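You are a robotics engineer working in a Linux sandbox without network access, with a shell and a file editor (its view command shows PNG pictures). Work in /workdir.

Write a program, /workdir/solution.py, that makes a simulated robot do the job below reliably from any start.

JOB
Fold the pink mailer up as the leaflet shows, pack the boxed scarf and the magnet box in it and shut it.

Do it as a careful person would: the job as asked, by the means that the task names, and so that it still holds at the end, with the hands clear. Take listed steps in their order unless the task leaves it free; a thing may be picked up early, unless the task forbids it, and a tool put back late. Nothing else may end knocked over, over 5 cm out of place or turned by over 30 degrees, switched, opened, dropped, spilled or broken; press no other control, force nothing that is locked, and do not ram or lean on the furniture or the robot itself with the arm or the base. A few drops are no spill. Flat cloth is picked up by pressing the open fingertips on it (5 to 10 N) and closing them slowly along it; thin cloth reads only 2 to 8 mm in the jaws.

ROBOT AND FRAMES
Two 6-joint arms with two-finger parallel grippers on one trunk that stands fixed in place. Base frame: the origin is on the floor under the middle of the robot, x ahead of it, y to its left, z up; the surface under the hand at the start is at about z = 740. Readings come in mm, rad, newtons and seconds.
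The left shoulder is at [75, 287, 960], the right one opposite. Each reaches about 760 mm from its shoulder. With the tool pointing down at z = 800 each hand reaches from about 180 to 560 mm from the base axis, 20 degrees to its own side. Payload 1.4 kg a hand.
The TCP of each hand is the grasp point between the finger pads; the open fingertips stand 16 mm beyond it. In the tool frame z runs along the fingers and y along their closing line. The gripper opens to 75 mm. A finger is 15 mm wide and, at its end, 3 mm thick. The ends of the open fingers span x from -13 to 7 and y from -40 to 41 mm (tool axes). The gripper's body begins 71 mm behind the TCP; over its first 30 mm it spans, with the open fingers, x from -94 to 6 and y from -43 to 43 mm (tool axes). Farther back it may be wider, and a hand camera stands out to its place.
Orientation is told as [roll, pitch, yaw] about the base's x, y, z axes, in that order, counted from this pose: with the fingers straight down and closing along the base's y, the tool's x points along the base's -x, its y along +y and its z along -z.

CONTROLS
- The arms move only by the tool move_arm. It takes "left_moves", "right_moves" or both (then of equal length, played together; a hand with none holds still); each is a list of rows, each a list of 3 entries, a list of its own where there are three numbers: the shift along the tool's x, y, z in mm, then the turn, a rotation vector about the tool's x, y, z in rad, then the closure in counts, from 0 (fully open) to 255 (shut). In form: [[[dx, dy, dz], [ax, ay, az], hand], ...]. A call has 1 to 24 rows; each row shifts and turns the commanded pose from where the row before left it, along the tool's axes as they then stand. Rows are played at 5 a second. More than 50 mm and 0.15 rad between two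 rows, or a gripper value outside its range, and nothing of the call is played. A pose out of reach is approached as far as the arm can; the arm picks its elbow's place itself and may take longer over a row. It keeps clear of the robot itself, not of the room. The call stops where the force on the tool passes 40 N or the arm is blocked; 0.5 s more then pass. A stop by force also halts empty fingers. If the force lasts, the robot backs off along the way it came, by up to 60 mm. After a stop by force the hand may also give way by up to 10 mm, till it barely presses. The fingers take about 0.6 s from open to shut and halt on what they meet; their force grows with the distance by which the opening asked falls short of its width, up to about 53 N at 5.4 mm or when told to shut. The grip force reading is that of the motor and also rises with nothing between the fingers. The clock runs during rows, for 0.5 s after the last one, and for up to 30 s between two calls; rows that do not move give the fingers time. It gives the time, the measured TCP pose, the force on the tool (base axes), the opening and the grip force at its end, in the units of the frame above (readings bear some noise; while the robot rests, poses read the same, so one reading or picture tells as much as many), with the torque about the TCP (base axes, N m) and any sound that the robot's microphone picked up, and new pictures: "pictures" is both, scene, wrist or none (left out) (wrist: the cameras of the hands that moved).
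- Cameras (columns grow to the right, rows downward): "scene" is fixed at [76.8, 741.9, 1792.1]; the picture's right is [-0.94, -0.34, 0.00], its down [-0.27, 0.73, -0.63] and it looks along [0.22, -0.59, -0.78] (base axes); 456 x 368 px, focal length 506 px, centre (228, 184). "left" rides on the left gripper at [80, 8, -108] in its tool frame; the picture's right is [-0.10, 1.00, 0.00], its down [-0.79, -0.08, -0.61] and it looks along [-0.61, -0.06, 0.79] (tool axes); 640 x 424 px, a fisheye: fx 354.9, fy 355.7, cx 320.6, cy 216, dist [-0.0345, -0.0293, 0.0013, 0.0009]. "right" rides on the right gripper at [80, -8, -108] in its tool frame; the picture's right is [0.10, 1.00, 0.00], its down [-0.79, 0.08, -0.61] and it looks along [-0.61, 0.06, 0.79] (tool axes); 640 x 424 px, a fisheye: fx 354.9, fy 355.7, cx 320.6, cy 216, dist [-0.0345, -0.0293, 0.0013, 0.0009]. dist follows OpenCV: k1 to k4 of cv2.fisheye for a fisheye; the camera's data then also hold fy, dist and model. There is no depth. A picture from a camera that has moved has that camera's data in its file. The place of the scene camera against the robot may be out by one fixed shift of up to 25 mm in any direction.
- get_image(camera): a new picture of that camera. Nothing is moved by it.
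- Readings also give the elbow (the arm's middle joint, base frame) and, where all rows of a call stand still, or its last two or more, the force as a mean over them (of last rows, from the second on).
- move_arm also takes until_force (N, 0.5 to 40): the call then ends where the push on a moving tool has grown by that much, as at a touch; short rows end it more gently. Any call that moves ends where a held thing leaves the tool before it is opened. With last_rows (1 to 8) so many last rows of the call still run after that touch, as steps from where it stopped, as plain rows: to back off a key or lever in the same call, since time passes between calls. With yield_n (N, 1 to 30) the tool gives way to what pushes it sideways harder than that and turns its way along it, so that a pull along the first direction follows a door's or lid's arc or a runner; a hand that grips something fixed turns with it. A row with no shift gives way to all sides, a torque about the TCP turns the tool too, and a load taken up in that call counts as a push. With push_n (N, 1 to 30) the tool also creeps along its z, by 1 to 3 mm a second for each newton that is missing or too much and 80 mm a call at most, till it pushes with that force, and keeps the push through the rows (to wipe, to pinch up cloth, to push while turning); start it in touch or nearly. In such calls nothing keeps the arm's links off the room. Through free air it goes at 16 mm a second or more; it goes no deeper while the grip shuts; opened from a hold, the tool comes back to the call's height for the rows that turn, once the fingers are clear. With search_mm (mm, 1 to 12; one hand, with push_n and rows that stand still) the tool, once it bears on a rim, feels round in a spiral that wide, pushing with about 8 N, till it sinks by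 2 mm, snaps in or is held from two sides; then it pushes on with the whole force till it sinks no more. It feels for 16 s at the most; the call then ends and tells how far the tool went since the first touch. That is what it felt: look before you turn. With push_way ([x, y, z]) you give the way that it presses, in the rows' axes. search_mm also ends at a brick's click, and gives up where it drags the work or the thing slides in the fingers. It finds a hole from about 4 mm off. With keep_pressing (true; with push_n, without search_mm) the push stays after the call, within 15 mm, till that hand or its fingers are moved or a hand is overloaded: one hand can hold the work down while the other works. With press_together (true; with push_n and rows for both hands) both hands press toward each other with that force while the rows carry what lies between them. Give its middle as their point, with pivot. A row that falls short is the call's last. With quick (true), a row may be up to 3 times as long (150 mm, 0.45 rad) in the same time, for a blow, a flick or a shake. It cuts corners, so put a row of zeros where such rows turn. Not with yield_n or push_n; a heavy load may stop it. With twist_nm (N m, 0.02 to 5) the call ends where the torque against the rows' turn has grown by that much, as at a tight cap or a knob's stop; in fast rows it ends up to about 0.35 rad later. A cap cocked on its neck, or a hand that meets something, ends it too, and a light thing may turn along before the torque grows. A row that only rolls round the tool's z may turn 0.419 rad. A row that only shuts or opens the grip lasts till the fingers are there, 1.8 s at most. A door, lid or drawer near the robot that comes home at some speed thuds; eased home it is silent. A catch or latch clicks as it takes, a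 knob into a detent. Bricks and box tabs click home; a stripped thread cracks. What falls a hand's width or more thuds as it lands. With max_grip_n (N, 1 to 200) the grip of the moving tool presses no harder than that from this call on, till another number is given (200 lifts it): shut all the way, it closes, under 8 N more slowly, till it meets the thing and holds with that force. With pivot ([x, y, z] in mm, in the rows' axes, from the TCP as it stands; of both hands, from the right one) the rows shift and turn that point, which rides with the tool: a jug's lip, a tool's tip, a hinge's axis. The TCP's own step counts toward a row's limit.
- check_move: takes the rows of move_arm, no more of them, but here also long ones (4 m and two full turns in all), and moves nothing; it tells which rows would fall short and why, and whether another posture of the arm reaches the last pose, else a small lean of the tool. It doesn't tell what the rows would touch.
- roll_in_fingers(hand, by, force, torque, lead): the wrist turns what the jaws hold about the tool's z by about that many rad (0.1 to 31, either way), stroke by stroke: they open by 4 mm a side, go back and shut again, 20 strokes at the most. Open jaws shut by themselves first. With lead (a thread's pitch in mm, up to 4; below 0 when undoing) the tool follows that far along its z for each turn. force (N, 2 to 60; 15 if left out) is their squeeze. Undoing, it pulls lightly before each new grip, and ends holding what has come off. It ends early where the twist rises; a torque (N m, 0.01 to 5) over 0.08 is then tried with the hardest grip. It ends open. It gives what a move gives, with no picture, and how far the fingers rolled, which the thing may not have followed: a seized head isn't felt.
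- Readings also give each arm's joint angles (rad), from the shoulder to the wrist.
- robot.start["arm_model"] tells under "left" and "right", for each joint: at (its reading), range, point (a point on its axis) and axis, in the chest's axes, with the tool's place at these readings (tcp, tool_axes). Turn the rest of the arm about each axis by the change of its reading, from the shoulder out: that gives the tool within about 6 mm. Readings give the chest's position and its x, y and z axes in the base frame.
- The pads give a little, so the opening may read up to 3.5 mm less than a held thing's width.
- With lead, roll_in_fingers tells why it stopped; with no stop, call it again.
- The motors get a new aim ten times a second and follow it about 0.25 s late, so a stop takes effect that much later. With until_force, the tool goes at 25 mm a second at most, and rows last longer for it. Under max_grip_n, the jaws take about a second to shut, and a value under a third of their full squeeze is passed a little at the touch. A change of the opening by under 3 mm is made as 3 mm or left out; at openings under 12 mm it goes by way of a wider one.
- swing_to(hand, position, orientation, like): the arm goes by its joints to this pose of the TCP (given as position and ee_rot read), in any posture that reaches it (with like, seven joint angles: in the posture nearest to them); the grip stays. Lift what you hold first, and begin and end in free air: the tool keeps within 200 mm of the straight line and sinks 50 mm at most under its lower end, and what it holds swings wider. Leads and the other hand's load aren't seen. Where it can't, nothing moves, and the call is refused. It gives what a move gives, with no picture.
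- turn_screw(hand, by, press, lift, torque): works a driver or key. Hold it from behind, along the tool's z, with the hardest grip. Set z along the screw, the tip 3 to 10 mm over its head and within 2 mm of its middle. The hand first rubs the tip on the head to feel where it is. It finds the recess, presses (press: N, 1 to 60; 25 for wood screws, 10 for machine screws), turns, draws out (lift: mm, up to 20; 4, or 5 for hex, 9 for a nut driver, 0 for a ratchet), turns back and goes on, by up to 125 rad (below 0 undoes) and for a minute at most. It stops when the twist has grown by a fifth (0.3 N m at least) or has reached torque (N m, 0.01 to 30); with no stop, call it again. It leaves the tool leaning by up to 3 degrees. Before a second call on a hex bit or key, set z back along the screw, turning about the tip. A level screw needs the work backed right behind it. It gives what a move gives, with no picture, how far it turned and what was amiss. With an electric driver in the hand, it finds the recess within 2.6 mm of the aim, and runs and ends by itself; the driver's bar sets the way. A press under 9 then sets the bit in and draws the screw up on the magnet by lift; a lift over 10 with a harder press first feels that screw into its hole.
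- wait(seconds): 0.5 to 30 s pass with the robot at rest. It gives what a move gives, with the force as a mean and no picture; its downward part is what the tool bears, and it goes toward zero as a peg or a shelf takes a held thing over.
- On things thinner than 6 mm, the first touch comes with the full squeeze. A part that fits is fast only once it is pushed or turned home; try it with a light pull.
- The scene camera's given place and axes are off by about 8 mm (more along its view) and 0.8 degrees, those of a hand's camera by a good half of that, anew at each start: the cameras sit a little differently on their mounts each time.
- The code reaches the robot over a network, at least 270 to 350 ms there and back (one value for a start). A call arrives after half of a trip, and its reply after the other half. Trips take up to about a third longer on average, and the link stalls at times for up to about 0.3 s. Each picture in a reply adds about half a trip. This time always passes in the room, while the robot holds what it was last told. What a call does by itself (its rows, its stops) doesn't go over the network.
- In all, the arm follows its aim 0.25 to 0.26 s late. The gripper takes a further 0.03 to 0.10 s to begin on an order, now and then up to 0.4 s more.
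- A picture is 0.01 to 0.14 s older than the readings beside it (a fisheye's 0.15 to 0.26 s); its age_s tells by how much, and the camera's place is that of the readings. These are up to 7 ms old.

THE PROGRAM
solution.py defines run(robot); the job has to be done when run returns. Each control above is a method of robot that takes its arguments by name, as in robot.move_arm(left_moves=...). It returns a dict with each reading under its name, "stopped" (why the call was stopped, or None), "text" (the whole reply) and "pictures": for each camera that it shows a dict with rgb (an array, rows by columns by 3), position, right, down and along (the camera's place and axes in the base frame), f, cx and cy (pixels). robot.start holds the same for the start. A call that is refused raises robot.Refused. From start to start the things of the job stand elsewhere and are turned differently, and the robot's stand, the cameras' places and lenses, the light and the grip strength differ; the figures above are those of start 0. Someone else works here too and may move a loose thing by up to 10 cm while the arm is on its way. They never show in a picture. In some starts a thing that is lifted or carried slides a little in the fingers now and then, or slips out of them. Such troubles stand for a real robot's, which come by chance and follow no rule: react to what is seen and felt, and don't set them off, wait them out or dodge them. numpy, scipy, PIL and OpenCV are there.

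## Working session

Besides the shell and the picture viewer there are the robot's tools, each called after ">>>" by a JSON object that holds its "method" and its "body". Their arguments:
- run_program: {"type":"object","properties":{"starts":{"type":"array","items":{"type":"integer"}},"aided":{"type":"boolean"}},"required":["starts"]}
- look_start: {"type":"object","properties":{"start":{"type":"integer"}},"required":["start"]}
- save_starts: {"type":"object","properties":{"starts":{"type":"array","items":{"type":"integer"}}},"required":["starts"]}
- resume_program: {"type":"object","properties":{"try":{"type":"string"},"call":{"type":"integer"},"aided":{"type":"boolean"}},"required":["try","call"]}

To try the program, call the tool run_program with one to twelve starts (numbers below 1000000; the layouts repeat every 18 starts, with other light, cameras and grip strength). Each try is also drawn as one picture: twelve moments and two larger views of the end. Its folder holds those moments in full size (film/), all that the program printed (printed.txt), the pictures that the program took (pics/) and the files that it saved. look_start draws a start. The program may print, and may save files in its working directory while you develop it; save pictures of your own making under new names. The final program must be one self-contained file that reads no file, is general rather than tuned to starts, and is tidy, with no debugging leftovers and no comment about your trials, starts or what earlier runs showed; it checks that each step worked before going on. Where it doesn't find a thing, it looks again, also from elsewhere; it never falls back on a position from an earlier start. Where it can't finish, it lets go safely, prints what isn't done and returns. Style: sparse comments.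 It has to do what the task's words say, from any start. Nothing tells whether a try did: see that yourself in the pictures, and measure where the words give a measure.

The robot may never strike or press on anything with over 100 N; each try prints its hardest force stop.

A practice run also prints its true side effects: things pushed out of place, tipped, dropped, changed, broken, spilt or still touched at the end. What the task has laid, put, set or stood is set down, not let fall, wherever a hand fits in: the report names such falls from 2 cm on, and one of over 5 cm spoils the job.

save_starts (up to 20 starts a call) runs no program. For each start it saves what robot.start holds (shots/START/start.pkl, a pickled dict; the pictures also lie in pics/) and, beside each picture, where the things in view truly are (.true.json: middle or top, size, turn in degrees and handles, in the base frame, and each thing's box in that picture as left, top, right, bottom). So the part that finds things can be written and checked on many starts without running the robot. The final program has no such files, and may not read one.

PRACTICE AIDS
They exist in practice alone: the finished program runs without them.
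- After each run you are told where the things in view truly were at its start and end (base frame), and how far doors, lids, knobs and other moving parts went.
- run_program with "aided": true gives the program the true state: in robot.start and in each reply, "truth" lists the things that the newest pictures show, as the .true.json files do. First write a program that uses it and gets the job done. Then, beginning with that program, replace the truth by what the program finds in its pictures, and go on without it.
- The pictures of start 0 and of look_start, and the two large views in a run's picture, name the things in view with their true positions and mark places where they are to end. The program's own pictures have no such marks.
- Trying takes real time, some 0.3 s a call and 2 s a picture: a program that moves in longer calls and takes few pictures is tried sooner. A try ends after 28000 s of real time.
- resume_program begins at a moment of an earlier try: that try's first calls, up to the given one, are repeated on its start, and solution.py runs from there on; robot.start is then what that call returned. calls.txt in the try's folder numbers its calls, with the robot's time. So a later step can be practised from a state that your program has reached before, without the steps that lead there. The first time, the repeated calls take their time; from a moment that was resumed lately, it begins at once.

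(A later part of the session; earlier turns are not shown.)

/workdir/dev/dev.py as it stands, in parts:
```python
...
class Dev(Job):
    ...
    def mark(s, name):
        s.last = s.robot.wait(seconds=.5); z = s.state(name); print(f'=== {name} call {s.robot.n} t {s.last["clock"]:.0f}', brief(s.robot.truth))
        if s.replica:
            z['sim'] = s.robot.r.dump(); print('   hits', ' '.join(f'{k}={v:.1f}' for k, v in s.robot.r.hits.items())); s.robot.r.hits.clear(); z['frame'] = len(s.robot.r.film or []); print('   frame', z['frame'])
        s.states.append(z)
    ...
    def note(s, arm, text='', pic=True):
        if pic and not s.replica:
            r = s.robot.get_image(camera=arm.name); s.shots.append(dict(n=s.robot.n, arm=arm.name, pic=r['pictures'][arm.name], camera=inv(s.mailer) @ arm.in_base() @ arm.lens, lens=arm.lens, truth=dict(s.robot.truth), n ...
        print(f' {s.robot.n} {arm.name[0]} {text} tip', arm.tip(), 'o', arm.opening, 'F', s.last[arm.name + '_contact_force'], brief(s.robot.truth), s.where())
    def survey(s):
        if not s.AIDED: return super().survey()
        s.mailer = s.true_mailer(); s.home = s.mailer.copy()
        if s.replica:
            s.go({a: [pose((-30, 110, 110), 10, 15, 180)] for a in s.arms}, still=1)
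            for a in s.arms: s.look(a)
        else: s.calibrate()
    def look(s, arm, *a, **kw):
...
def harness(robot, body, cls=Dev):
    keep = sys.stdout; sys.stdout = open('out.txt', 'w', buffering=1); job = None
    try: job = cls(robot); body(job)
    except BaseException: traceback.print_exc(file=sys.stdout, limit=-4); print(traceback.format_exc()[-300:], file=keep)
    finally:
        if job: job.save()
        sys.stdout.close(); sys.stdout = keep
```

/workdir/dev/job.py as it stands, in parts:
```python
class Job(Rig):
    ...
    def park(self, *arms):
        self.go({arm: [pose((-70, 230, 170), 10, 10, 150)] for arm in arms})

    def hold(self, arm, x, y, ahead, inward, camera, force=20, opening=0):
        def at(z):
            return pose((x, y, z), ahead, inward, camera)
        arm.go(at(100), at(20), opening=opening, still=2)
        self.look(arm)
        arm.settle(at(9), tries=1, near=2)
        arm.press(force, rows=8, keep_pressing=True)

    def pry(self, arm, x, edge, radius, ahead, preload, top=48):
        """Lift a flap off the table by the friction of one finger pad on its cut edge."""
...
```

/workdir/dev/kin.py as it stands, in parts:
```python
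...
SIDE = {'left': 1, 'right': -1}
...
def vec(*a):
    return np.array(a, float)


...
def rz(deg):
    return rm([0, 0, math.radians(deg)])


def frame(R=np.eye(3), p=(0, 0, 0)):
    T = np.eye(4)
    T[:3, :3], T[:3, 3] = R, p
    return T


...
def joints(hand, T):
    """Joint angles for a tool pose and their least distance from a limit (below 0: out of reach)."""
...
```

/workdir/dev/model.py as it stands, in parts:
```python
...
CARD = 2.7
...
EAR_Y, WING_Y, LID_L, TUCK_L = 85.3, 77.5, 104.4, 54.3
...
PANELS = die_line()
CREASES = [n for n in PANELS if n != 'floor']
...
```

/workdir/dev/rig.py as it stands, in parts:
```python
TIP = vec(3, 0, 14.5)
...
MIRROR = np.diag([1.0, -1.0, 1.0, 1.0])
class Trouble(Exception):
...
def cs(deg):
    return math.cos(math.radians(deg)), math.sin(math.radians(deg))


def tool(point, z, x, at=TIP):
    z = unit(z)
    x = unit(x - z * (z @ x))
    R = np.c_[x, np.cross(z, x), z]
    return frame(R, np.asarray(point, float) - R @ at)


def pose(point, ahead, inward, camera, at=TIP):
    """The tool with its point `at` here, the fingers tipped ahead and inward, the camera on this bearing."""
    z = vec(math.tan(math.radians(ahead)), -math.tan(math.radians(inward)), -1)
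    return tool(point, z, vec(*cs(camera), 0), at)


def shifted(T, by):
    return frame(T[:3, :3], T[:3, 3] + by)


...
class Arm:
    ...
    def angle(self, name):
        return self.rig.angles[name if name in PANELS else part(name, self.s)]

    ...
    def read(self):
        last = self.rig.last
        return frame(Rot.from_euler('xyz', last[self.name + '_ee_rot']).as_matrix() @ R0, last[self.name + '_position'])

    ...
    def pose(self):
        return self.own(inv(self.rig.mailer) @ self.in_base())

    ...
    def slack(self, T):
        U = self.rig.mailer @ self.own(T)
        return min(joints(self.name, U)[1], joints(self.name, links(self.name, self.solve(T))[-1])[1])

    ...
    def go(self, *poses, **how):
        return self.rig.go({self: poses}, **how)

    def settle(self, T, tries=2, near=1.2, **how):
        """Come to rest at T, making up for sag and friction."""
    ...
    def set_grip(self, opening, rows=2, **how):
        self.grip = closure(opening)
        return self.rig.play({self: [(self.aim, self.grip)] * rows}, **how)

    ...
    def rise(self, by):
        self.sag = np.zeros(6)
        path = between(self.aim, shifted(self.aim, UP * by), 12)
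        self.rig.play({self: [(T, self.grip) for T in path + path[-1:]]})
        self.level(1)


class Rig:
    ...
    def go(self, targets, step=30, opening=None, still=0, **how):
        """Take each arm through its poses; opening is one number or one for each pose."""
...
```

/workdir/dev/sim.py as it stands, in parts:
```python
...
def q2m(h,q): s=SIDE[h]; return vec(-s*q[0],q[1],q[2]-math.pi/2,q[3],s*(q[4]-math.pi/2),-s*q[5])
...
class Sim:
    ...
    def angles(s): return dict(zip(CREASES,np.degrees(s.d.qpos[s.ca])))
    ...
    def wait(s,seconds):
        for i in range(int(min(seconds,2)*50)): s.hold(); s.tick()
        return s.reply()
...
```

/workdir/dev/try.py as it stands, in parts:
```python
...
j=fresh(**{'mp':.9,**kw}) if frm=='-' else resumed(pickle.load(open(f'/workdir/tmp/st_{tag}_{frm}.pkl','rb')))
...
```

```bash
cd /workdir; cat dev/x4.py dev/x5.py dev/kin.py dev/try.py dev/film.py; cat tmp/reach.py
```

```text
def wall_axes(end, a):
    c, s = cs(a)
    return vec(end * c, 0, s), vec(-end * s, 0, c)
def wall_point(end, a, r, y, off=3.5):
    u, n = wall_axes(end, a)
    return np.maximum(vec(54 * end, y, CARD / 2) + r * u - off * n, [-1e3, -1e3, 5])
def wall_angle(end, p, off=3.5):
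    x, z = end * p[0] - 54, p[2] - 1.4
    return math.degrees(math.atan2(z, x) + math.asin(off / max(math.hypot(x, z), 20)))
def span(a, b, step):
    return np.linspace(a, b, 1 + max(1, math.ceil(abs(b - a) / step)))
def ear_up(j, w, end):
    name = 'bear' if end > 0 else 'fear'
    for pre in (20, 26, 32):
        j.pry(w, end * 80, 134.5, 49, 18 if end > 0 else 5, pre)
        if w.angle(name) > 10: return
    raise Trouble('ear')
def on_ear(end, a, opening=0):
    """The tool with its lower finger on the underside of an ear that stands 42 degrees off its wall."""
    u, n = wall_axes(end, a)
    d = cs(42)[0] * vec(0, 1, 0) + cs(42)[1] * n
    k = np.interp(a, [0, 75], [-.2, .45] if end > 0 else [0, .8])
    r = np.interp(a, [0, 75], [36, 28] if end > 0 else [40, 46])
    return tool(vec(54 * end, EAR_Y, CARD / 2) + r * u + 14 * d, -(d + k * u), -end * u, TIP + [0, max(0, opening / 2 - 2), 0])
def lift(j, w, end):
    T = on_ear(end, 0, 36)
    w.go(shifted(T, (0, 70, 40)), opening=36); w.settle(shifted(T, (0, 52, -1)), 1); j.look(w)
    w.settle(shifted(T, (0, 40, -3)), 1); w.go(shifted(T, (0, 15, -3)), shifted(T, (0, -2, -1)), step=8, still=1); j.note(w, 'in')
    w.go(*[on_ear(end, 0, o) for o in (29, 22, 15, 8)], opening=(29, 22, 15, 8), still=1); j.note(w, 'near')
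    w.set_grip(0, rows=4, max_grip_n=GRIP); j.note(w, 'grip %.1f' % j.last[w.name + '_grip_force'])
    for lo, hi in ((4, 30), (34, 55), (60, 80)):
        w.go(*[on_ear(end, a) for a in span(lo, hi, 4)], still=1); j.note(w, 'lift %.1f' % j.last[w.name + '_grip_force'])
    w.go(*[on_ear(end, a) for a in span(75, 45, 8)], still=1); j.note(w, 'back')
    T = on_ear(end, 45); w.set_grip(26, max_grip_n=200); w.go(shifted(T, -T[:3, 2] * 45 + (0, 15, -10)), shifted(T, -T[:3, 2] * 45 + (0, 40, 20))); j.look(w); w.set_grip(0)
GRIP = 25
def wall_arc(end, a):
    if end > 0:
        return pose(wall_point(1, a, 95, 66), np.interp(a, [20, 80, 150], [20, 10, 5]), np.interp(a, [15, 30, 110, 160], [58, 66, 64, 45]), 180)
    return pose(wall_point(-1, a, np.interp(a, [20, 90], [42, 48]), 55), np.interp(a, [30, 90, 160], [38, 30, 8]), np.interp(a, [30, 90], [5, 15]), 90)
def enter(j, w, end, a):
    T = wall_arc(end, a); out = vec(0, 85, 0) if end > 0 else vec(-25, 0, 0)
    w.go(shifted(T, out * 1.2 + UP * (30 if end > 0 else 60))); w.settle(shifted(T, out + UP), 1); j.look(w); w.go(T, step=12)
def push(j, w, end, start, top):
    w.go(*[wall_arc(end, a) for a in span(start, top, 6)], still=2); j.note(w, 'top %d: %.0f' % (top, wall_angle(end, w.tip())))
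    short = top - wall_angle(end, w.tip())
    if short > 2: w.go(wall_arc(end, top + min(short, 6)), still=2); j.note(w, 'top %d: %.0f' % (top, wall_angle(end, w.tip())))
    back = .58 * (top - 10) - 20
    w.go(*[wall_arc(end, a) for a in span(top, back, 10)], still=1)
    return back
def leave(j, w, end, a):
    T = wall_arc(end, a); y = apply(T, TIP)[1]
    if end > 0: w.go(shifted(T, (0, 165 - y, 0)), shifted(T, (0, 185 - y, 60)))
    else: w.go(shifted(T, (-20, 0, 10)), shifted(T, (-20, 40, 70)))
def slide(j, h, x):
    by = x - j.mailer[0, 3]
    if abs(by) < 8: return
    h.press(7, rows=3); a = h.read()[:3, 3]
    h.press(7, by=(by + 8 * np.sign(by), 0, 0), rows=4 + int(abs(by) / 6)); h.press(7, by=(-8 * np.sign(by), 0, 0), rows=3)
    j.mailer = shifted(j.mailer, (h.read()[:3, 3] - a) * [1, 1, 0]); h.rise(20); j.look(h, drift=12)
def s_survey(j): j.survey()
def s_bear(j):
    w, h = j.left, j.right; j.park(w)
    j.hold(h, -5, 50, 5, 20, 90, force=22)
    if j.mailer[0, 3] > 440: slide(j, h, 410); j.hold(h, -5, 50, 5, 20, 90, force=22)
    ear_up(j, w, 1)
def s_blift(j): lift(j, j.left, 1)
def side(j):
    h = j.right; h.rise(90); j.hold(h, 0, 170, 5, 18, 180, force=20)
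def over(j, w, end):
    a = 14; enter(j, w, end, a)
    for top in (100, 118, 135, 150, 165):
        a = push(j, w, end, a, top); j.look(w)
    leave(j, w, end, a); j.look(w)
def s_bover(j): over(j, j.left, 1)
def s_slide(j):
    w, h = j.left, j.right; j.park(w); h.rise(90); j.hold(h, -5, 50, 12, 22, 90, force=22)
    if j.mailer[0, 3] < 425: slide(j, h, 436); j.hold(h, -5, 50, 12, 22, 90, force=22)
def s_fear(j): ear_up(j, j.left, -1)
def s_flift(j): lift(j, j.left, -1)
def s_fover(j): side(j); j.left.go(pose((-120, 150, 90), 20, 20, 135)); over(j, j.left, -1)
def s_side(j): side(j)
STEPS = [s_survey, s_bear, s_blift, s_side, s_bover]
def body(j, until=None):
    names = [f.__name__ for f in STEPS]
    for f in STEPS[names.index(j.done) + 1 if j.done else 0:]:
        f(j); j.mark(f.__name__)
        if f.__name__ == until: break
def run(robot): harness(robot, body)

def wall_axes(end, a):
    c, s = cs(a)
    return vec(end * c, 0, s), vec(-end * s, 0, c)
def wall_point(end, a, r, y, off=3.5):
    u, n = wall_axes(end, a)
    return np.maximum(vec(54 * end, y, CARD / 2) + r * u - off * n, [-1e3, -1e3, 5])
def wall_angle(end, p, off=3.5):
    x, z = end * p[0] - 54, p[2] - 1.4
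    return math.degrees(math.atan2(z, x) + math.asin(off / max(math.hypot(x, z), 20)))
def span(a, b, step):
    return np.linspace(a, b, 1 + max(1, math.ceil(abs(b - a) / step)))
def on_wing(a, opening=0):
    u, n = wall_axes(1, a)
    E = np.interp(a, [0, 20, 80], [40, 38, 15])
    d = cs(E)[0] * vec(0, 1, 0) + cs(E)[1] * n
    k = np.interp(a, [0, 80], [-.45, .3])
    r = np.interp(a, [0, 80], [122, 110])
    return tool(vec(54, WING_Y, CARD / 2) + r * u + 15 * d, -(d + k * u), -u, TIP + [0, max(0, opening / 2 - 2), 0])
def lift(j, w, on, top):
    T = on(0, 36)
    w.go(shifted(T, (0, 70, 40)), opening=36); w.settle(shifted(T, (0, 54, -1)), 1); j.look(w)
    w.settle(shifted(T, (0, 42, -3)), 1); w.go(shifted(T, (0, 15, -3)), shifted(T, (0, -2, -1)), step=8, still=1); j.note(w, 'in')
    w.go(*[on(0, o) for o in (29, 22, 15, 8)], opening=(29, 22, 15, 8), still=1)
    w.set_grip(0, rows=4, max_grip_n=20); j.note(w, 'grip %.1f' % j.last[w.name + '_grip_force'])
    for lo, hi in ((3, 30), (33, 60), (63, top)):
        w.go(*[on(a) for a in span(lo, hi, 4)], still=1); j.note(w, 'lift %.1f' % j.last[w.name + '_grip_force'])
    w.go(*[on(a) for a in span(top, 50, 6)], still=1); j.note(w, 'back')
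    T = on(50); w.set_grip(30, max_grip_n=200); w.go(shifted(T, -T[:3, 2] * 55 + (0, 0, -5))); j.look(w); w.set_grip(0)
def wall_arc(end, a):
    return pose(wall_point(1, a, R, 66), np.interp(a, [20, 80, 150], [20, 10, 5]), np.interp(a, [15, 30, 110, 160], [58, 66, 64, 45]), 180)
R = 85
def enter(j, w, end, a):
    T = wall_arc(end, a); out = vec(0, 85, 0)
    w.go(shifted(T, out * 1.2 + UP * 30)); w.settle(shifted(T, out + UP), 1); j.look(w); w.go(T, step=12)
def push(j, w, end, start, top):
    w.go(*[wall_arc(end, a) for a in span(start, top, 6)], still=2); j.note(w, 'top %d: %.0f' % (top, wall_angle(end, w.tip()))); j.note(w.other, 'holder')
    back = .58 * (top - 10) - 20
    w.go(*[wall_arc(end, a) for a in span(top, back, 10)], still=1)
    return back
def s_survey(j): j.survey()
def s_wing(j):
    w, h = j.left, j.right; j.park(w)
    j.hold(h, 5, 25, 18, 15, 90, force=28); j.note(h, 'holder')
    for pre in (20, 26, 32):
        j.pry(w, 172, 128.7, 51, 32, pre, top=42)
        if w.angle('wing') > 8: return
    raise Trouble('wing')
def s_blift(j): lift(j, j.left, on_wing, 85)
def s_front(j):
    h = j.right; h.rise(20)
    T = lambda z: pose((-30, 0, z), 42, 10, 90)
    h.go(T(30), T(16), still=2); j.look(h); h.settle(T(8), 1); h.press(3, rows=5); j.note(h, 'touch')
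    h.press(16, by=(-20, 5, 0), rows=8, keep_pressing=True); j.note(h, 'press')
def s_bover(j):
    w = j.left; a = 18; enter(j, w, 1, a)
    for top in (105, 120, 135, 150, 165):
        a = push(j, w, 1, a, top); j.look(w, drift=8)
STEPS = [s_survey, s_wing, s_blift, s_front, s_bover]
def body(j, until=None):
    names = [f.__name__ for f in STEPS]
    for f in STEPS[names.index(j.done) + 1 if j.done else 0:]:
        f(j); j.mark(f.__name__)
        if f.__name__ == until: break
def run(robot): harness(robot, body)
import math
import numpy as np
import cv2
from scipy.optimize import least_squares
from scipy.spatial.transform import Rotation as Rot

R0 = np.diag([-1.0, 1.0, -1.0])
SIDE = {'left': 1, 'right': -1}
LIMITS = np.array([[-2.583, 3.019], [-1.536, 2.059], [0.035, 3.054],
                   [-1.536, 1.536], [0.035, 3.107], [-2.059, 2.059]])
FORE, FORE_UP = math.hypot(245, 60), math.atan2(60, 245)


def vec(*a):
    return np.array(a, float)


def unit(v):
    return np.asarray(v, float) / np.linalg.norm(v)


def rm(v):
    return cv2.Rodrigues(np.asarray(v, float))[0]


def rv(R):
    return Rot.from_matrix(R).as_rotvec()


def rx(deg):
    return rm([math.radians(deg), 0, 0])


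def ry(deg):
    return rm([0, math.radians(deg), 0])


def rz(deg):
    return rm([0, 0, math.radians(deg)])


def frame(R=np.eye(3), p=(0, 0, 0)):
    T = np.eye(4)
    T[:3, :3], T[:3, 3] = R, p
    return T


def inv(T):
    return frame(T[:3, :3].T, -T[:3, :3].T @ T[:3, 3])


def apply(T, pts):
    return np.asarray(pts, float) @ T[:3, :3].T + T[:3, 3]


def links(hand, q):
    """Shoulder, elbow, wrist and wrist-centre points and the tool's pose at these joint angles."""
    s = SIDE[hand]
    R = rm([0, 0, -s * q[0]])
    shoulder = vec(60, 300 * s, 960) + R @ [20, 0, 0]
    R = R @ rm([0, q[1], 0])
    elbow = shoulder + R @ [0, 0, 264]
    R = R @ rm([0, q[2] - math.pi / 2, 0])
    wrist = elbow + R @ [245, 0, 60]
    R = R @ rm([0, q[3], 0])
    centre = wrist + R @ [74, 0, 0]
    R = R @ rm([0, 0, s * (q[4] - math.pi / 2)]) @ rm([-s * q[5], 0, 0]) @ ry(90)
    return shoulder, elbow, wrist, centre, frame(R, centre + R @ [44, 0, 166.3])


def joints(hand, T):
    """Joint angles for a tool pose and their least distance from a limit (below 0: out of reach)."""
    s = SIDE[hand]
    R = T[:3, :3]
    w = T[:3, 3] - R @ [44, 0, 166.3] - [60, 300 * s, 960]
    az = math.atan2(w[1], w[0])
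    L = rm([0, 0, -az]) @ R
    z = L[:, 2]
    pitch = math.atan2(-z[2], z[0])
    yaw = math.asin(np.clip(z[1], -1, 1))
    x = (rm([0, pitch, 0]) @ rm([0, 0, yaw])).T @ L[:, 0]
    roll = math.atan2(x[1], -x[2])
    r = math.hypot(w[0], w[1]) - 20 - 74 * math.cos(pitch)
    h = w[2] + 74 * math.sin(pitch)
    d = math.hypot(r, h)
    c = (d * d - 264 ** 2 - FORE ** 2) / (2 * 264 * FORE)
    bend = math.acos(np.clip(c, -1, 1))
    q1 = math.atan2(r, h) - math.atan2(FORE * math.sin(bend), 264 + FORE * math.cos(bend))
    q2 = bend + FORE_UP
    q = vec(-s * az, q1, q2, pitch - q1 - q2 + math.pi / 2, math.pi / 2 + s * yaw, -s * roll)
    slack = min((q - LIMITS[:, 0]).min(), (LIMITS[:, 1] - q).min(), (508 - d) / 100)
    return q, slack
# python dev/try.py script from until [tag] [Sim kwargs]: run steps in the replica, from a saved state
import sys
exec(open('/workdir/dev/rep.py').read()); use(sys.argv[1])
frm,until=sys.argv[2:4]; tag=sys.argv[4] if len(sys.argv)>4 else 'a'; kw=eval('dict(%s)'%(sys.argv[5] if len(sys.argv)>5 else ''))
j=fresh(**{'mp':.9,**kw}) if frm=='-' else resumed(pickle.load(open(f'/workdir/tmp/st_{tag}_{frm}.pkl','rb')))
try: body(j,until)
except Trouble as e: print('TROUBLE',e); traceback.print_exc(limit=-4,file=sys.stdout); print({k:round(v,1) for k,v in j.robot.r.hits.items()})
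for z in j.states: pickle.dump(z,open(f'/workdir/tmp/st_{tag}_{z["done"]}.pkl','wb'))
pickle.dump((j.robot.r.dump(),j.robot.r.film),open(f'/workdir/tmp/film_{tag}.pkl','wb')); print('frames',len(j.robot.r.film))
# python dev/film.py tag frames views [span] [at]
import sys
exec(open('/workdir/dev/sim.py').read())
b,film=pickle.load(open(f'/workdir/tmp/film_{sys.argv[1]}.pkl','rb')); s=Sim.load(b); s.film=film
fr=[min(i,len(film)-1) for i in eval(sys.argv[2])]
s.sheet(fr,eval(sys.argv[3]),span=float(sys.argv[4]) if len(sys.argv)>4 else 420,at=eval(sys.argv[5]) if len(sys.argv)>5 else (0,0,70),size=280,cols=5)
exec(open('/workdir/dev/off.py').read())
def wall_axes(end, a):
    c, s = cs(a)
    return vec(end * c, 0, s), vec(-end * s, 0, c)
def on(end,a,E,k,r,flip=1):
    u, n = wall_axes(end, a)
    d = cs(E)[0] * vec(0, 1, 0) + cs(E)[1] * n
    return tool(vec(54 * end, EAR_Y, CARD / 2) + r * u + 14 * d, -(d + k * u), -end * u*flip)
def info(M,T):
    q,s=joints('left',frame(np.eye(3),[*M,740])@T)
    cam=apply(T,[(x,y,z) for x in (63,96) for y in (-10,26) for z in (-132,-102)]); body=apply(T,[(x,y,z) for x in (-95,6) for y in (-45,45) for z in (-87,-57)])
    return f'{s:5.2f}/r{np.degrees(q[5]):4.0f}/z{min(cam[:,2].min(),body[:,2].min()):3.0f}'
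for M in [(381,30),(436,20),(436,80)]:
    print(M)
    for a,E in ((0,42),(30,42),(60,20),(80,0),(80,-35),(90,-35)):
        print('  front',a,E,' '.join(f'{k}:{info(M,on(-1,a,E,k,42))}' for k in (0,.5,1,1.5,2.5)))
    for a,E in ((48,0),(90,0),(120,-15),(150,-30),(165,-40)):
        print('  flipd',a,E,' '.join(f'{k}:{info(M,on(-1,a,E,k,35,-1))}' for k in (0,.3,.6,1,1.5)))
```

View /workdir/start0/pics/000_scene.png

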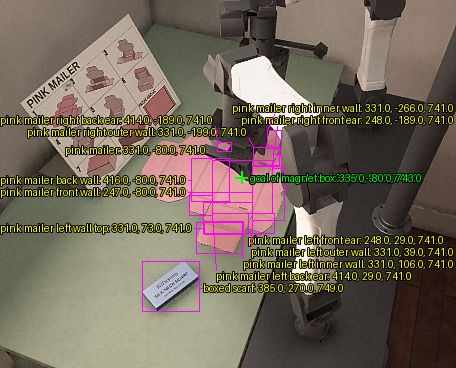

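```bash
cd /workdir; cat dev/rep.py dev/off.py; cat > dev/clear.py <<'E'
# clearance queries on the replica's geometry
exec(open('/workdir/dev/sim.py').read()); exec(open('/workdir/dev/rig.py').read())
class Clear:
    def __init__(s,at=(381,0),yaw=0,margin=25):
        s.sim=Sim(at=at,off=0,yaw=yaw); s.m=s.sim.m; s.d=s.sim.d; s.M=frame(rz(yaw),[*at,740]); s.m.geom_margin[:]=0
        s.m.opt.disableflags|=0
        s.names=[s.m.geom(g).name for g in range(s.m.ngeom)]
        for g,n in enumerate(s.names):
            if n[:4] in('left','righ'): s.m.geom_margin[g]=margin/1e3
            elif n in PANELS or n in('table','slab','leaflet'): s.m.geom_conaffinity[g]=6; s.m.geom_contype[g]=0
        s.q0=s.d.qpos.copy(); s.q0[2]=.74; s.margin=margin
        for h in SIDE: s.q0[s.sim.adr[h]:s.sim.adr[h]+6]=q2m(h,vec(-.8,0,1.2,1.4,1.57,0))
    def set(s,angles,hands):
        s.d.qpos[:]=s.q0; s.d.qpos[s.sim.ca]=np.radians([angles.get(n,0) for n in CREASES]); slack={}
        for h,(T,o) in hands.items():
            q,slack[h]=joints(h,s.M@(T if h=='left' else MIRROR@T@MIRROR)); a=s.sim.adr[h]; s.d.qpos[a:a+6]=q2m(h,q); s.d.qpos[a+6:a+8]=o/2e3; s.q=q
        return slack
    def __call__(s,angles,T,o=0,h='left',skip=(),other=None):
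        sl=s.set(angles,{**({('right' if h=='left' else 'left'):other} if other else {}),h:(T,o)})[h]
        mujoco.mj_kinematics(s.m,s.d); mujoco.mj_collision(s.m,s.d); out={}
        for g1,g2,dist in zip(s.d.contact.geom1,s.d.contact.geom2,s.d.contact.dist):
            a,b=s.names[g1],s.names[g2]
            if not a.startswith(h): a,b=b,a
            if not a.startswith(h) or b.startswith(h): continue
            a=a[len(h)+1:]; a='f'+a[-1] if a[:4]=='fing' else a
            if any(a.startswith(x) and b.startswith(y) for x,y in skip): continue
            out[a+':'+b]=min(out.get(a+':'+b,99),dist*1e3)
        return sl,out
    def show(s,*a,n=3,**k):
        sl,o=s(*a,**k); return f'{sl:5.2f} '+' '.join(f'{k}={v:.0f}' for k,v in sorted(o.items(),key=lambda t:t[1])[:n])
    def snap(s,angles,hands): s.set(angles,hands); s.sim.film.append((s.d.qpos.copy(),0))
def wall_axes(end, a):
    c, s = cs(a)
    return vec(end * c, 0, s), vec(-end * s, 0, c)
def on(end,a,E,K,r,dd=14,flip=-1):
    u, n = wall_axes(end, a)
    d = cs(E)[0] * vec(0, 1, 0) + cs(E)[1] * n
    return tool(vec(54 * end, EAR_Y, CARD / 2) + r * u + dd * d, -(d*cs(K)[0] + cs(K)[1] * u), flip*(u*cs(K)[0]-d*cs(K)[1]))
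E
cat > tmp/s1.py <<'E'
exec(open('/workdir/dev/clear.py').read())
import time
for at in [(381,0),(381,-80),(381,80),(431,0),(331,0)]:
  C=Clear(at); t=time.time()
  for end,w,e in ((-1,'front','fearL'),(1,'back','bearL')):
    print(at,w)
    for K in (0,15,30,45,60):
        row=[]
        for a in (0,20,40,60,80,95,110,130,150,165):
            ok=[]
            for E in range(-60,70,10):
                if (a<80 and E<0) or (a>90 and E>0): continue
                sl,o=C({w:a,e:E},on(end,a,E,K,36,18),2.7,skip=[('f',e),('f0',w),('f','wing'),('f0','table'),('f0','outer'),('f0','floor')])
                if sl>.03 and min(list(o.values())+[99])>3: ok.append(E)
            row.append(f'{a}:'+(f'{ok[0]}..{ok[-1]}' if ok else '-').ljust(8))
        print('  K',K,' '.join(row))
print(time.time()-t)
E
python tmp/s1.py
```

```text
# exec this to run the program's parts in the replica
exec(open('/workdir/dev/sim.py').read())
_N=NAMES
for _f in ('eye','rig','job','dev'): exec(compile(open(f'/workdir/dev/{_f}.py').read(),_f,'exec'))
def use(f): exec(compile(open(f'/workdir/dev/{f}.py').read(),f,'exec'),globals())
def fresh(**kw):
    s=Sim(**kw); return Dev(s)
def resumed(z):
    j=Dev(Sim.load(z['sim'])); j.restore(z); return j
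def preset(j,**a):
    s=j.robot.r
    for n,v in a.items():
        k=CREASES.index(n); s.d.qpos[s.ca[k]]=math.radians(v); s.z['rest'][k]=v; s.z['mx'][k]=10+v/.58
    s.wait(.5)
# offline: load the program's parts without the replica
for _f in ('kin','cam','model','eye','rig','job','dev'): exec(compile(open(f'/workdir/dev/{_f}.py').read(),_f,'exec'))
def shots(run): return pickle.load(open(f'/workdir/runs/{run}/shots.pkl','rb'))
def grid(ims,cols,out='/workdir/tmp/a.png'):
    ims=list(ims)
    while len(ims)%cols and len(ims)>cols: ims.append(ims[0]*0)
    cv2.imwrite(out,np.vstack([np.hstack(ims[i:i+cols]) for i in range(0,len(ims),cols)]))
def label(im,t): im=np.ascontiguousarray(im); cv2.putText(im,str(t),(4,16),0,.55,(0,255,255),2); return im
(381, 0) front
  K 0 0:-        20:-        40:-        60:-        80:-        95:-        110:-        130:-60..-50 150:-60..-30 165:-60..-30
  K 15 0:-        20:-        40:-        60:-        80:-        95:-        110:-60..-40 130:-60..-30 150:-60..-20 165:-60..-30
  K 30 0:-        20:-        40:20..30   60:0..30    80:-20..20  95:-60..0   110:-60..0   130:-60..-10 150:-60..-10 165:-60..-20
  K 45 0:-        20:-        40:40..60   60:0..50    80:-60..40  95:-50..0   110:-60..0   130:-60..0   150:-60..-10 165:-60..-40
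  K 60 0:-        20:-        40:60..60   60:0..60    80:-40..50  95:-60..0   110:-60..0   130:-60..0   150:-60..-40 165:-       
(381, 0) back
  K 0 0:30..60   20:30..60   40:40..60   60:60..60   80:-        95:-        110:-        130:-        150:-        165:-       
  K 15 0:-        20:20..60   40:20..60   60:30..60   80:-        95:-        110:-        130:-        150:-        165:-       
  K 30 0:-        20:40..60   40:20..60   60:20..60   80:20..60   95:-20..-20 110:-20..-20 130:-20..-20 150:-20..-20 165:-20..-20
  K 45 0:-        20:-        40:-        60:-        80:-        95:-        110:-        130:-        150:-        165:-       
  K 60 0:-        20:-        40:-        60:-        80:-        95:-        110:-        130:-        150:-        165:-       
(381, -80) front
  K 0 0:-        20:20..20   40:-        60:-        80:-        95:-        110:-        130:-60..-50 150:-60..-30 165:-60..-30
  K 15 0:-        20:30..40   40:20..40   60:30..30   80:-        95:-        110:-60..-40 130:-60..-30 150:-60..-20 165:-60..-30
  K 30 0:-        20:50..60   40:20..60   60:0..50    80:-20..40  95:-60..0   110:-60..0   130:-60..-10 150:-60..-10 165:-60..-20
  K 45 0:-        20:-        40:40..60   60:0..60    80:-60..50  95:-50..0   110:-60..0   130:-60..0   150:-60..-10 165:-60..-40
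  K 60 0:-        20:-        40:60..60   60:0..60    80:-40..60  95:-60..0   110:-60..0   130:-60..0   150:-        165:-       
(381, -80) back
  K 0 0:30..60   20:30..60   40:40..60   60:60..60   80:-        95:-        110:-        130:-        150:-        165:-       
  K 15 0:-        20:20..60   40:20..60   60:30..60   80:-        95:-        110:-        130:-30..-20 150:-30..-20 165:-       
  K 30 0:-        20:-        40:20..60   60:20..60   80:20..60   95:-30..-20 110:-30..-20 130:-40..-20 150:-40..-20 165:-40..-20
  K 45 0:-        20:-        40:-        60:-        80:-        95:-        110:-        130:-        150:-        165:-       
  K 60 0:-        20:-        40:-        60:-        80:-        95:-        110:-        130:-        150:-        165:-       
(381, 80) front
  K 0 0:-        20:-        40:-        60:-        80:-        95:-        110:-        130:-60..-50 150:-60..-30 165:-60..-30
  K 15 0:-        20:-        40:-        60:-        80:-        95:-        110:-50..-40 130:-60..-30 150:-60..-20 165:-60..-30
  K 30 0:-        20:-        40:-        60:0..0     80:-20..10  95:-40..0   110:-60..0   130:-60..-10 150:-60..-10 165:-60..-20
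  K 45 0:-        20:-        40:-        60:0..20    80:-40..20  95:-50..0   110:-60..0   130:-60..0   150:-60..-20 165:-60..-40
  K 60 0:-        20:-        40:-        60:0..40    80:-40..40  95:-60..0   110:-60..0   130:-60..0   150:-60..-40 165:-       
(381, 80) back
  K 0 0:30..60   20:30..60   40:40..60   60:60..60   80:-        95:-        110:-        130:-        150:-        165:-       
  K 15 0:60..60   20:20..60   40:20..60   60:30..60   80:-        95:-        110:-        130:-        150:-        165:-       
  K 30 0:-        20:40..60   40:20..60   60:20..60   80:20..60   95:-        110:-        130:-        150:-        165:-       
  K 45 0:-        20:-        40:-        60:-        80:-        95:-        110:-        130:-        150:-        165:-       
  K 60 0:-        20:-        40:-        60:-        80:-        95:-        110:-        130:-        150:-        165:-       
(431, 0) front
  K 0 0:-        20:-        40:-        60:-        80:-        95:-        110:-        130:-60..-50 150:-60..-30 165:-60..-30
  K 15 0:-        20:-        40:-        60:-        80:-        95:-        110:-60..-40 130:-60..-30 150:-60..-20 165:-60..-30
  K 30 0:-        20:30..30   40:10..30   60:0..30    80:-20..20  95:-60..0   110:-60..0   130:-60..-10 150:-60..-10 165:-60..-20
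  K 45 0:-        20:50..50   40:10..50   60:0..40    80:-60..40  95:-60..0   110:-60..0   130:-60..0   150:-60..-30 165:-       
  K 60 0:-        20:-        40:20..60   60:0..50    80:-60..50  95:-60..0   110:-60..0   130:-60..-10 150:-        165:-       
(431, 0) back
  K 0 0:30..60   20:30..60   40:40..60   60:60..60   80:-        95:-        110:-        130:-        150:-        165:-       
  K 15 0:-        20:30..60   40:20..60   60:30..60   80:-        95:-        110:-        130:-        150:-        165:-       
  K 30 0:-        20:-        40:30..60   60:20..60   80:20..60   95:-20..-20 110:-20..-20 130:-20..-20 150:-20..-20 165:-20..-20
  K 45 0:-        20:-        40:-        60:-        80:-        95:-        110:-        130:-        150:-        165:-       
  K 60 0:-        20:-        40:-        60:-        80:-        95:-        110:-        130:-        150:-        165:-       
(331, 0) front
  K 0 0:-        20:-        40:-        60:-        80:-        95:-        110:-        130:-60..-50 150:-40..-30 165:-60..-30
  K 15 0:-        20:-        40:-        60:-        80:-        95:-        110:-        130:-40..-30 150:-60..-20 165:-60..-30
  K 30 0:-        20:-        40:-        60:30..40   80:-10..30  95:-30..0   110:-40..0   130:-50..-10 150:-60..-10 165:-60..-20
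  K 45 0:-        20:-        40:-        60:-        80:-20..40  95:-30..0   110:-40..0   130:-60..0   150:-60..0   165:-60..-30
  K 60 0:-        20:-        40:-        60:-        80:-20..60  95:-30..0   110:-50..0   130:-60..0   150:-60..-20 165:-       
(331, 0) back
  K 0 0:30..60   20:30..60   40:40..60   60:60..60   80:-        95:-        110:-        130:-        150:-        165:-       
  K 15 0:40..60   20:20..60   40:20..60   60:30..60   80:-        95:-        110:-        130:-        150:-        165:-       
  K 30 0:-        20:20..60   40:20..60   60:20..60   80:20..60   95:-20..-20 110:-20..-20 130:-30..-20 150:-30..-20 165:-       
  K 45 0:-        20:-        40:-        60:-        80:-        95:-        110:-        130:-        150:-        165:-       
  K 60 0:-        20:-        40:-        60:-        80:-        95:-        110:-        130:-        150:-        165:-       
0.3450469970703125
```

```bash
cd /workdir; cat > dev/x6.py <<'E'

def wall_axes(end, a):
    c, s = cs(a)
    return vec(end * c, 0, s), vec(-end * s, 0, c)
def span(a, b, step):
    return np.linspace(a, b, 1 + max(1, math.ceil(abs(b - a) / step)))
def on_ear(end, a, E, K, r, deep, flip=-1, opening=0):
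    u, n = wall_axes(end, a)
    d = cs(E)[0] * vec(0, 1, 0) + cs(E)[1] * n
    c, s = cs(K)
    return tool(vec(54 * end, EAR_Y, CARD / 2) + r * u + deep * d, -(c * d + s * u), flip * (c * u - s * d), TIP + [0, max(0, opening / 2 - 2), 0])
def ear_up(j, w, end):
    name = 'bear' if end > 0 else 'fear'
    for pre in (20, 26, 32):
        j.pry(w, end * 80, 134.5, 49, 18 if end > 0 else 5, pre)
        if w.angle(name) > 10: return
    raise Trouble('ear')
def take(j, w, on, force):
    T = on(0, 36)
    w.go(shifted(T, (0, 70, 40)), opening=36); w.settle(shifted(T, (0, 52, -1)), 1); j.look(w)
    w.settle(shifted(T, (0, 40, -3)), 1); w.go(shifted(T, (0, 15, -3)), shifted(T, (0, -2, -1)), step=8, still=1); j.note(w, 'in')
    w.go(*[on(0, o) for o in (29, 22, 15, 8)], opening=(29, 22, 15, 8), still=1)
    w.set_grip(0, rows=4, max_grip_n=force); j.note(w, 'grip %.1f' % j.last[w.name + '_grip_force'])
def turn(j, w, on, *stops, **how):
    for lo, hi in zip(stops, stops[1:]):
        w.go(*[on(a) for a in span(lo, hi, 4)[1:]], still=1, **how); j.note(w, 'turn %d g%.0f' % (hi, j.last[w.name + '_grip_force']))
def let_go(j, w, T):
    w.set_grip(26, max_grip_n=200); w.go(shifted(T, -T[:3, 2] * 50 + (0, 10, 0))); j.look(w, drift=8)
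def back_pinch(a, o=0):
    return on_ear(1, a, np.interp(a, [0, 60, 80, 100, 130, 165], [42, 38, 15, -15, -20, -25]), np.interp(a, [0, 20, 70], [-5, 10, 27]), np.interp(a, [0, 70], [36, 33]), np.interp(a, [0, 70], [14, 18]), -1, o)
def front_first(a, o=0):
    return on_ear(-1, a, np.interp(a, [0, 30, 90], [42, 42, 15]), np.interp(a, [0, 90], [0, 40]), np.interp(a, [0, 90], [38, 42]), 14, 1, o)
def front_again(a, o=0):
    return on_ear(-1, a, np.interp(a, [50, 70, 95, 130, 165], [24, 15, -10, -20, -32]), 32, 30, 14, -1)
def s_survey(j): j.survey()
def s_bear(j):
    w, h = j.left, j.right; j.park(w)
    j.hold(h, -5, 50, 5, 20, 90, force=22)
    ear_up(j, w, 1)
def s_blift(j):
    w = j.left; take(j, w, back_pinch, 25); turn(j, w, back_pinch, 0, 30, 60, 85)
def s_bover(j):
    w, h = j.left, j.right
    w.set_grip(0, max_grip_n=200); turn(j, w, back_pinch, 85, 100)
    h.rise(20); h.go(pose((-40, 200, 90), 10, 20, 120)); j.note(w, 'alone')
    turn(j, w, back_pinch, 100, 120, 140, 155, 165, 130, 95); let_go(j, w, back_pinch(95))
def s_creep(j):
    w = j.left; turn(j, w, back_pinch, 85, 92)
    for k in range(8): j.robot.wait(seconds=30); j.note(w, 'wait', False)
    turn(j, w, back_pinch, 92, 75); let_go(j, w, back_pinch(75))
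    for k in range(3): j.robot.wait(seconds=15); j.note(w, 'wait')
def s_fear(j):
    w, h = j.left, j.right; j.park(w)
    j.hold(h, 25, 40, 5, 20, 90, force=22)
    ear_up(j, w, -1)
def s_flift(j):
    w = j.left; take(j, w, front_first, 25); turn(j, w, front_first, 0, 30, 60, 80, 98, 55); let_go(j, w, front_first(55))
def s_fover(j):
    w = j.left; a = max(w.angle('front'), 50); T = front_again(a)
    w.go(pose((-90, 170, 110), 10, 35, 150), shifted(T, -T[:3, 2] * 70), opening=34); w.settle(shifted(T, -T[:3, 2] * 45), 1); j.look(w)
    w.go(T, step=10, still=1); j.note(w, 'in'); w.set_grip(0, rows=4, max_grip_n=200); j.note(w, 'grip')
    turn(j, w, front_again, a, 80, 100, 120, 140, 155, 168, 130, 95); let_go(j, w, front_again(95))
PLANS = dict(back=[s_survey, s_bear, s_blift, s_bover], front=[s_survey, s_fear, s_flift, s_fover], creep=[s_survey, s_bear, s_blift, s_creep])
def body(j, until=None):
    STEPS = PLANS[os.environ.get('PLAN') or {2: 'back', 11: 'back', 8: 'creep'}.get(j.id, 'front')]
    names = [f.__name__ for f in STEPS]
    for f in STEPS[names.index(j.done) + 1 if j.done else 0:]:
        f(j); j.mark(f.__name__)
        if f.__name__ == until: break
def run(robot): harness(robot, body)
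E
(PLAN=back python dev/try.py x6 - s_bover a "at=(381,-30),mu=(.8,.45),mp=1.6" > tmp/a.txt 2>&1 &  PLAN=front python dev/try.py x6 - s_fover b "at=(381,-30),mu=(.8,.45),mp=1.6" > tmp/b.txt 2>&1; wait); cut -c1-230 tmp/a.txt tmp/b.txt
```

```text
 2 l look  tip [-42.  108.7  95.7] moved [-12.   -2.3 -16. ]  M [381. -30.] -0 tilt 0
 3 r look  tip [-16.7 102.5 133.8] moved [13.8 -8.2 22.2]  M [381. -30.] -0 tilt 0
=== s_survey call 4 t 3 
   hits 
   frame 7
 7 r look  tip [-5.  51.7 23.1] moved [-0.   0.8  1.2]  M [381. -30.] -0 tilt 0
 12 l look  tip [ 88.7 106.7  22.7] moved [ 0.6  1.5 -0.1]  M [381. -30.] -0 tilt 0
 17 l pried tip [91.1 82.6 41.6] o 75.2 F [-3.1, 9.5, 0.9] bearL46 M [382. -30.] -0 tilt 0
 19 l look  tip [ 86.8 114.1  48.3] moved [-1.2  0.1  0.5] bearL21 M [382. -30.] -0 tilt 0
=== s_bear call 20 t 27 bearL21
   hits r_finger_0:floor=24.8 l_finger_0:table=8.3 l_finger_0:bearL=8.5
   frame 88
 24 l look  tip [ 89.1 137.   22.7] moved [-1.1 -0.1  0.8] bearL21 M [382. -30.] -0 tilt 0
 27 l in tip [90.2 85.3 19.5] o 36.0 F [-9.1, 4.6, 3.5] bearL39 M [382. -30.] -0 tilt 0
 29 l grip 26.0 tip [91.7 95.2 10.6] o 2.6 F [0.7, 1.5, 1.9] bearL43 M [383. -30.] -0 tilt 0
 30 l turn 30 g26 tip [83.1 97.  26.2] o 2.5 F [9.0, -1.1, -3.1] back26 bearL42 M [384. -29.] -1 tilt 0
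 31 l turn 60 g26 tip [64.9 99.1 35.8] o 2.5 F [8.6, 0.2, -3.4] back56 bearL41 M [384. -29.] -1 tilt 0
 32 l turn 85 g26 tip [ 57.5 104.9  34.6] o 2.5 F [-8.6, -0.2, 5.5] back83 lid-7 bearL11 wingL-7 M [385. -29.] -2 tilt 0
=== s_blift call 33 t 46 back83 lid-7 bearL11 wingL-7
   hits r_finger_0:floor=28.9 l_finger_0:bearL=25.7 l_finger_1:bearL=12.7 l_finger_2:wingL=1.7 l_cam:boxed scarf=7.1
   frame 151
 35 l turn 100 g53 tip [ 57.9 104.8  33.4] o 2.3 F [-2.4, 1.4, 0.3] back100 lid-12 bearL-13 wingL-23 M [385. -29.] -2 tilt 0
 37 l alone tip [ 52.5 100.4  36.5] o 2.3 F [-0.4, -0.8, 1.5] front2 back96 lid-11 wingL-13 M [361. -19.] -14 tilt 2
 38 l turn 120 g53 tip [39.1 97.2 36.7] o 2.3 F [8.6, 1.1, -0.7] back116 lid-10 bearL-3 wingL-17 fearR2 bearR-2 outerR2 M [354. -23.] -16 tilt 2
 39 l turn 140 g53 tip [27.7 94.2 33.6] o 2.3 F [5.0, 1.4, 3.8] back136 lid-10 bearL-9 wingL-23 fearR2 bearR-4 outerR2 M [352. -29.] -14 tilt 3
 40 l turn 155 g53 tip [21.1 88.5 35.2] o 2.3 F [0.3, 3.7, 16.0] front7 back144 lid-9 bearL-15 wingL-32 bearR-11 M [355. -39.] -11 tilt 7
 41 l turn 165 g53 tip [20.1 83.8 41.1] o 3.9 F [1.3, 7.2, 26.6] front11 back146 lid-4 bearL-16 wingL-33 bearR-20 M [357. -45.] -11 tilt 12
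 42 l turn 130 g48 tip [ 37.6 100.6  32.1] o 0 F [-1.7, 0.4, 3.6] front3 back123 wingL-63 M [342. -11.] -26 tilt 3
 43 l turn 95 g53 tip [ 54.5 100.9  36.4] o 1.0 F [0.2, 0.1, 2.0] back95 bearL15 wingL-46 M [356.  -7.] -23 tilt 0
 46 l look  tip [ 49.  157.8  52.8] moved [-9.4 -0.2  0.4] back78 bearL11 wingL-46 M [344.  -4.] -19 tilt 0
=== s_bover call 47 t 67 back78 bearL11 wingL-46
   hits r_finger_0:floor=29.0 l_finger_2:wingL=9.5 l_finger_0:bearL=97.7 l_finger_1:bearL=78.8 l_cam:boxed scarf=10.0 r_rail:lid=2.9 r_rail:wingR=2.9 l_rail:wingL=31.7
   frame 218
frames 218
 2 l look  tip [-42.  108.7  95.7] moved [-12.   -2.3 -16. ]  M [381. -30.] -0 tilt 0
 3 r look  tip [-16.7 102.5 133.8] moved [13.8 -8.2 22.2]  M [381. -30.] -0 tilt 0
=== s_survey call 4 t 3 
   hits 
   frame 7
 7 r look  tip [25.1 41.7 23.4] moved [0.  0.6 1.4]  M [381. -30.] -0 tilt 0
 12 l look  tip [-71.2 105.8  20.2] moved [ 0.5  1.1 -0.3]  M [381. -30.] 0 tilt 0
 17 l pried tip [-71.3  81.   40. ] o 75.2 F [-0.5, 8.4, 0.3] fearL51 M [381. -30.] 0 tilt 0
 19 l look  tip [-71.1 113.7  48.1] moved [ 0.2 -0.1  0.4] fearL24 M [382. -30.] 0 tilt 0
=== s_fear call 20 t 27 fearL24
   hits r_finger_0:floor=25.5 l_finger_0:table=9.2 l_finger_0:fearL=7.6
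   frame 86
 24 l look  tip [-93.1 136.7  23.1] moved [-1.1 -0.   0.9] fearL24 M [382. -30.] 0 tilt 0
 27 l in tip [-92.7  84.6  19.9] o 35.9 F [-5.0, 5.2, 5.8] fearL40 M [382. -30.] 0 tilt 0
 29 l grip 26.0 tip [-89.9  95.   10.1] o 2.6 F [2.1, 0.8, 3.4] fearL43 M [382. -29.] 0 tilt 0
 30 l turn 30 g26 tip [-81.   94.3  26.4] o 2.5 F [-5.5, -3.0, 0.5] front21 back3 fearL43 M [382. -29.] 1 tilt 3
 31 l turn 60 g26 tip [-68.   96.1  37.1] o 2.6 F [-8.6, -6.2, 8.9] front49 fearL31 outerL-6 bearR2 outerR3 wingR2 M [382. -28.] 2 tilt 3
 32 l turn 80 g26 tip [-57.6  95.7  44.4] o 2.5 F [-5.4, -2.4, 7.0] front62 back3 fearL27 outerL-12 topL2 innerL4 bearR3 outerR2 wingR3 M [387. -28.] 4 tilt 5
 33 l turn 98 g26 tip [-48.3  97.4  43.9] o 2.5 F [-13.7, -3.1, 13.6] front86 back3 fearL24 outerL-13 topL2 innerL4 fearR-2 bearR3 outerR3 wingR3 M [387. -28.] 4 tilt 6
 34 l turn 55 g26 tip [-67.3 102.5  36.5] o 10.8 F [-2.8, 10.0, 22.7] front51 fearL24 topL-8 innerL-8 bearR2 outerR3 M [387. -26.] 4 tilt 3
 37 l look  tip [-59.3 149.2  65.8] moved [3.8 3.6 1.1] front44 fearL24 M [387. -30.] 3 tilt 0
=== s_flift call 38 t 53 front44 fearL24
   hits r_finger_0:floor=32.2 l_finger_0:fearL=25.6 l_finger_1:fearL=19.6 l_rail:innerL=17.1 l_finger_2:innerL=43.0
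   frame 168
 43 l look  tip [-72.7 132.8  56.4] moved [-1.4  0.4 -0.5] front44 fearL24 M [387. -30.] 3 tilt 0
 44 l in tip [-70.4  99.1  27.2] o 34.1 F [-3.0, 6.1, 9.3] front44 fearL24 M [387. -30.] 3 tilt 0
 45 l grip tip [-68.3  98.7  28.2] o 2.4 F [-3.0, 5.4, 7.7] front50 fearL24 M [387. -30.] 3 tilt 0
 46 l turn 80 g53 tip [-57.7  99.6  31. ] o 2.2 F [-2.3, 5.1, 10.4] front80 fearL5 M [387. -30.] 3 tilt 0
 47 l turn 100 g53 tip [-49.3  99.9  30.6] o 2.3 F [-7.2, 5.1, 5.5] front99 fearL-12 M [389. -31.] 3 tilt 0
 48 l turn 120 g53 tip [-40.   99.1  29.1] o 2.3 F [-8.0, 5.9, 7.9] front119 fearL-18 M [390. -31.] 3 tilt 0
 49 l turn 140 g53 tip [-31.9  98.2  25.2] o 2.3 F [-8.7, 5.7, 8.8] front139 fearL-23 fearR-5 M [390. -31.] 3 tilt 0
 50 l turn 155 g53 tip [-28.5  97.5  24.8] o 2.9 F [-16.6, 8.6, 19.2] front148 back2 fearL-26 fearR-24 M [390. -31.] 3 tilt 2
 51 l turn 168 g53 tip [-28.9  95.6  24.2] o 8.7 F [-17.9, 5.4, 21.4] front152 fearL-31 fearR-75 M [391. -31.] 3 tilt 0
 52 l turn 130 g53 tip [-34.4  94.   27.3] o 2.4 F [7.8, -3.9, -2.6] front128 fearL-18 fearR-51 M [394. -32.] 5 tilt 0
 53 l turn 95 g53 tip [-48.5  96.6  31.8] o 2.4 F [9.3, -6.4, -7.8] front94 fearL-10 fearR-51 M [394. -30.] 4 tilt 0
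 56 l look  tip [-59.2 152.4  56.5] moved [-4.5  1.3  0.1] front84 fearL-3 fearR-51 M [394. -30.] 4 tilt 0
=== s_fover call 57 t 84 front84 fearL-3 fearR-51
   hits r_finger_0:floor=40.0 l_finger_0:fearL=57.3 l_finger_1:fearL=41.6
   frame 274
frames 274
```

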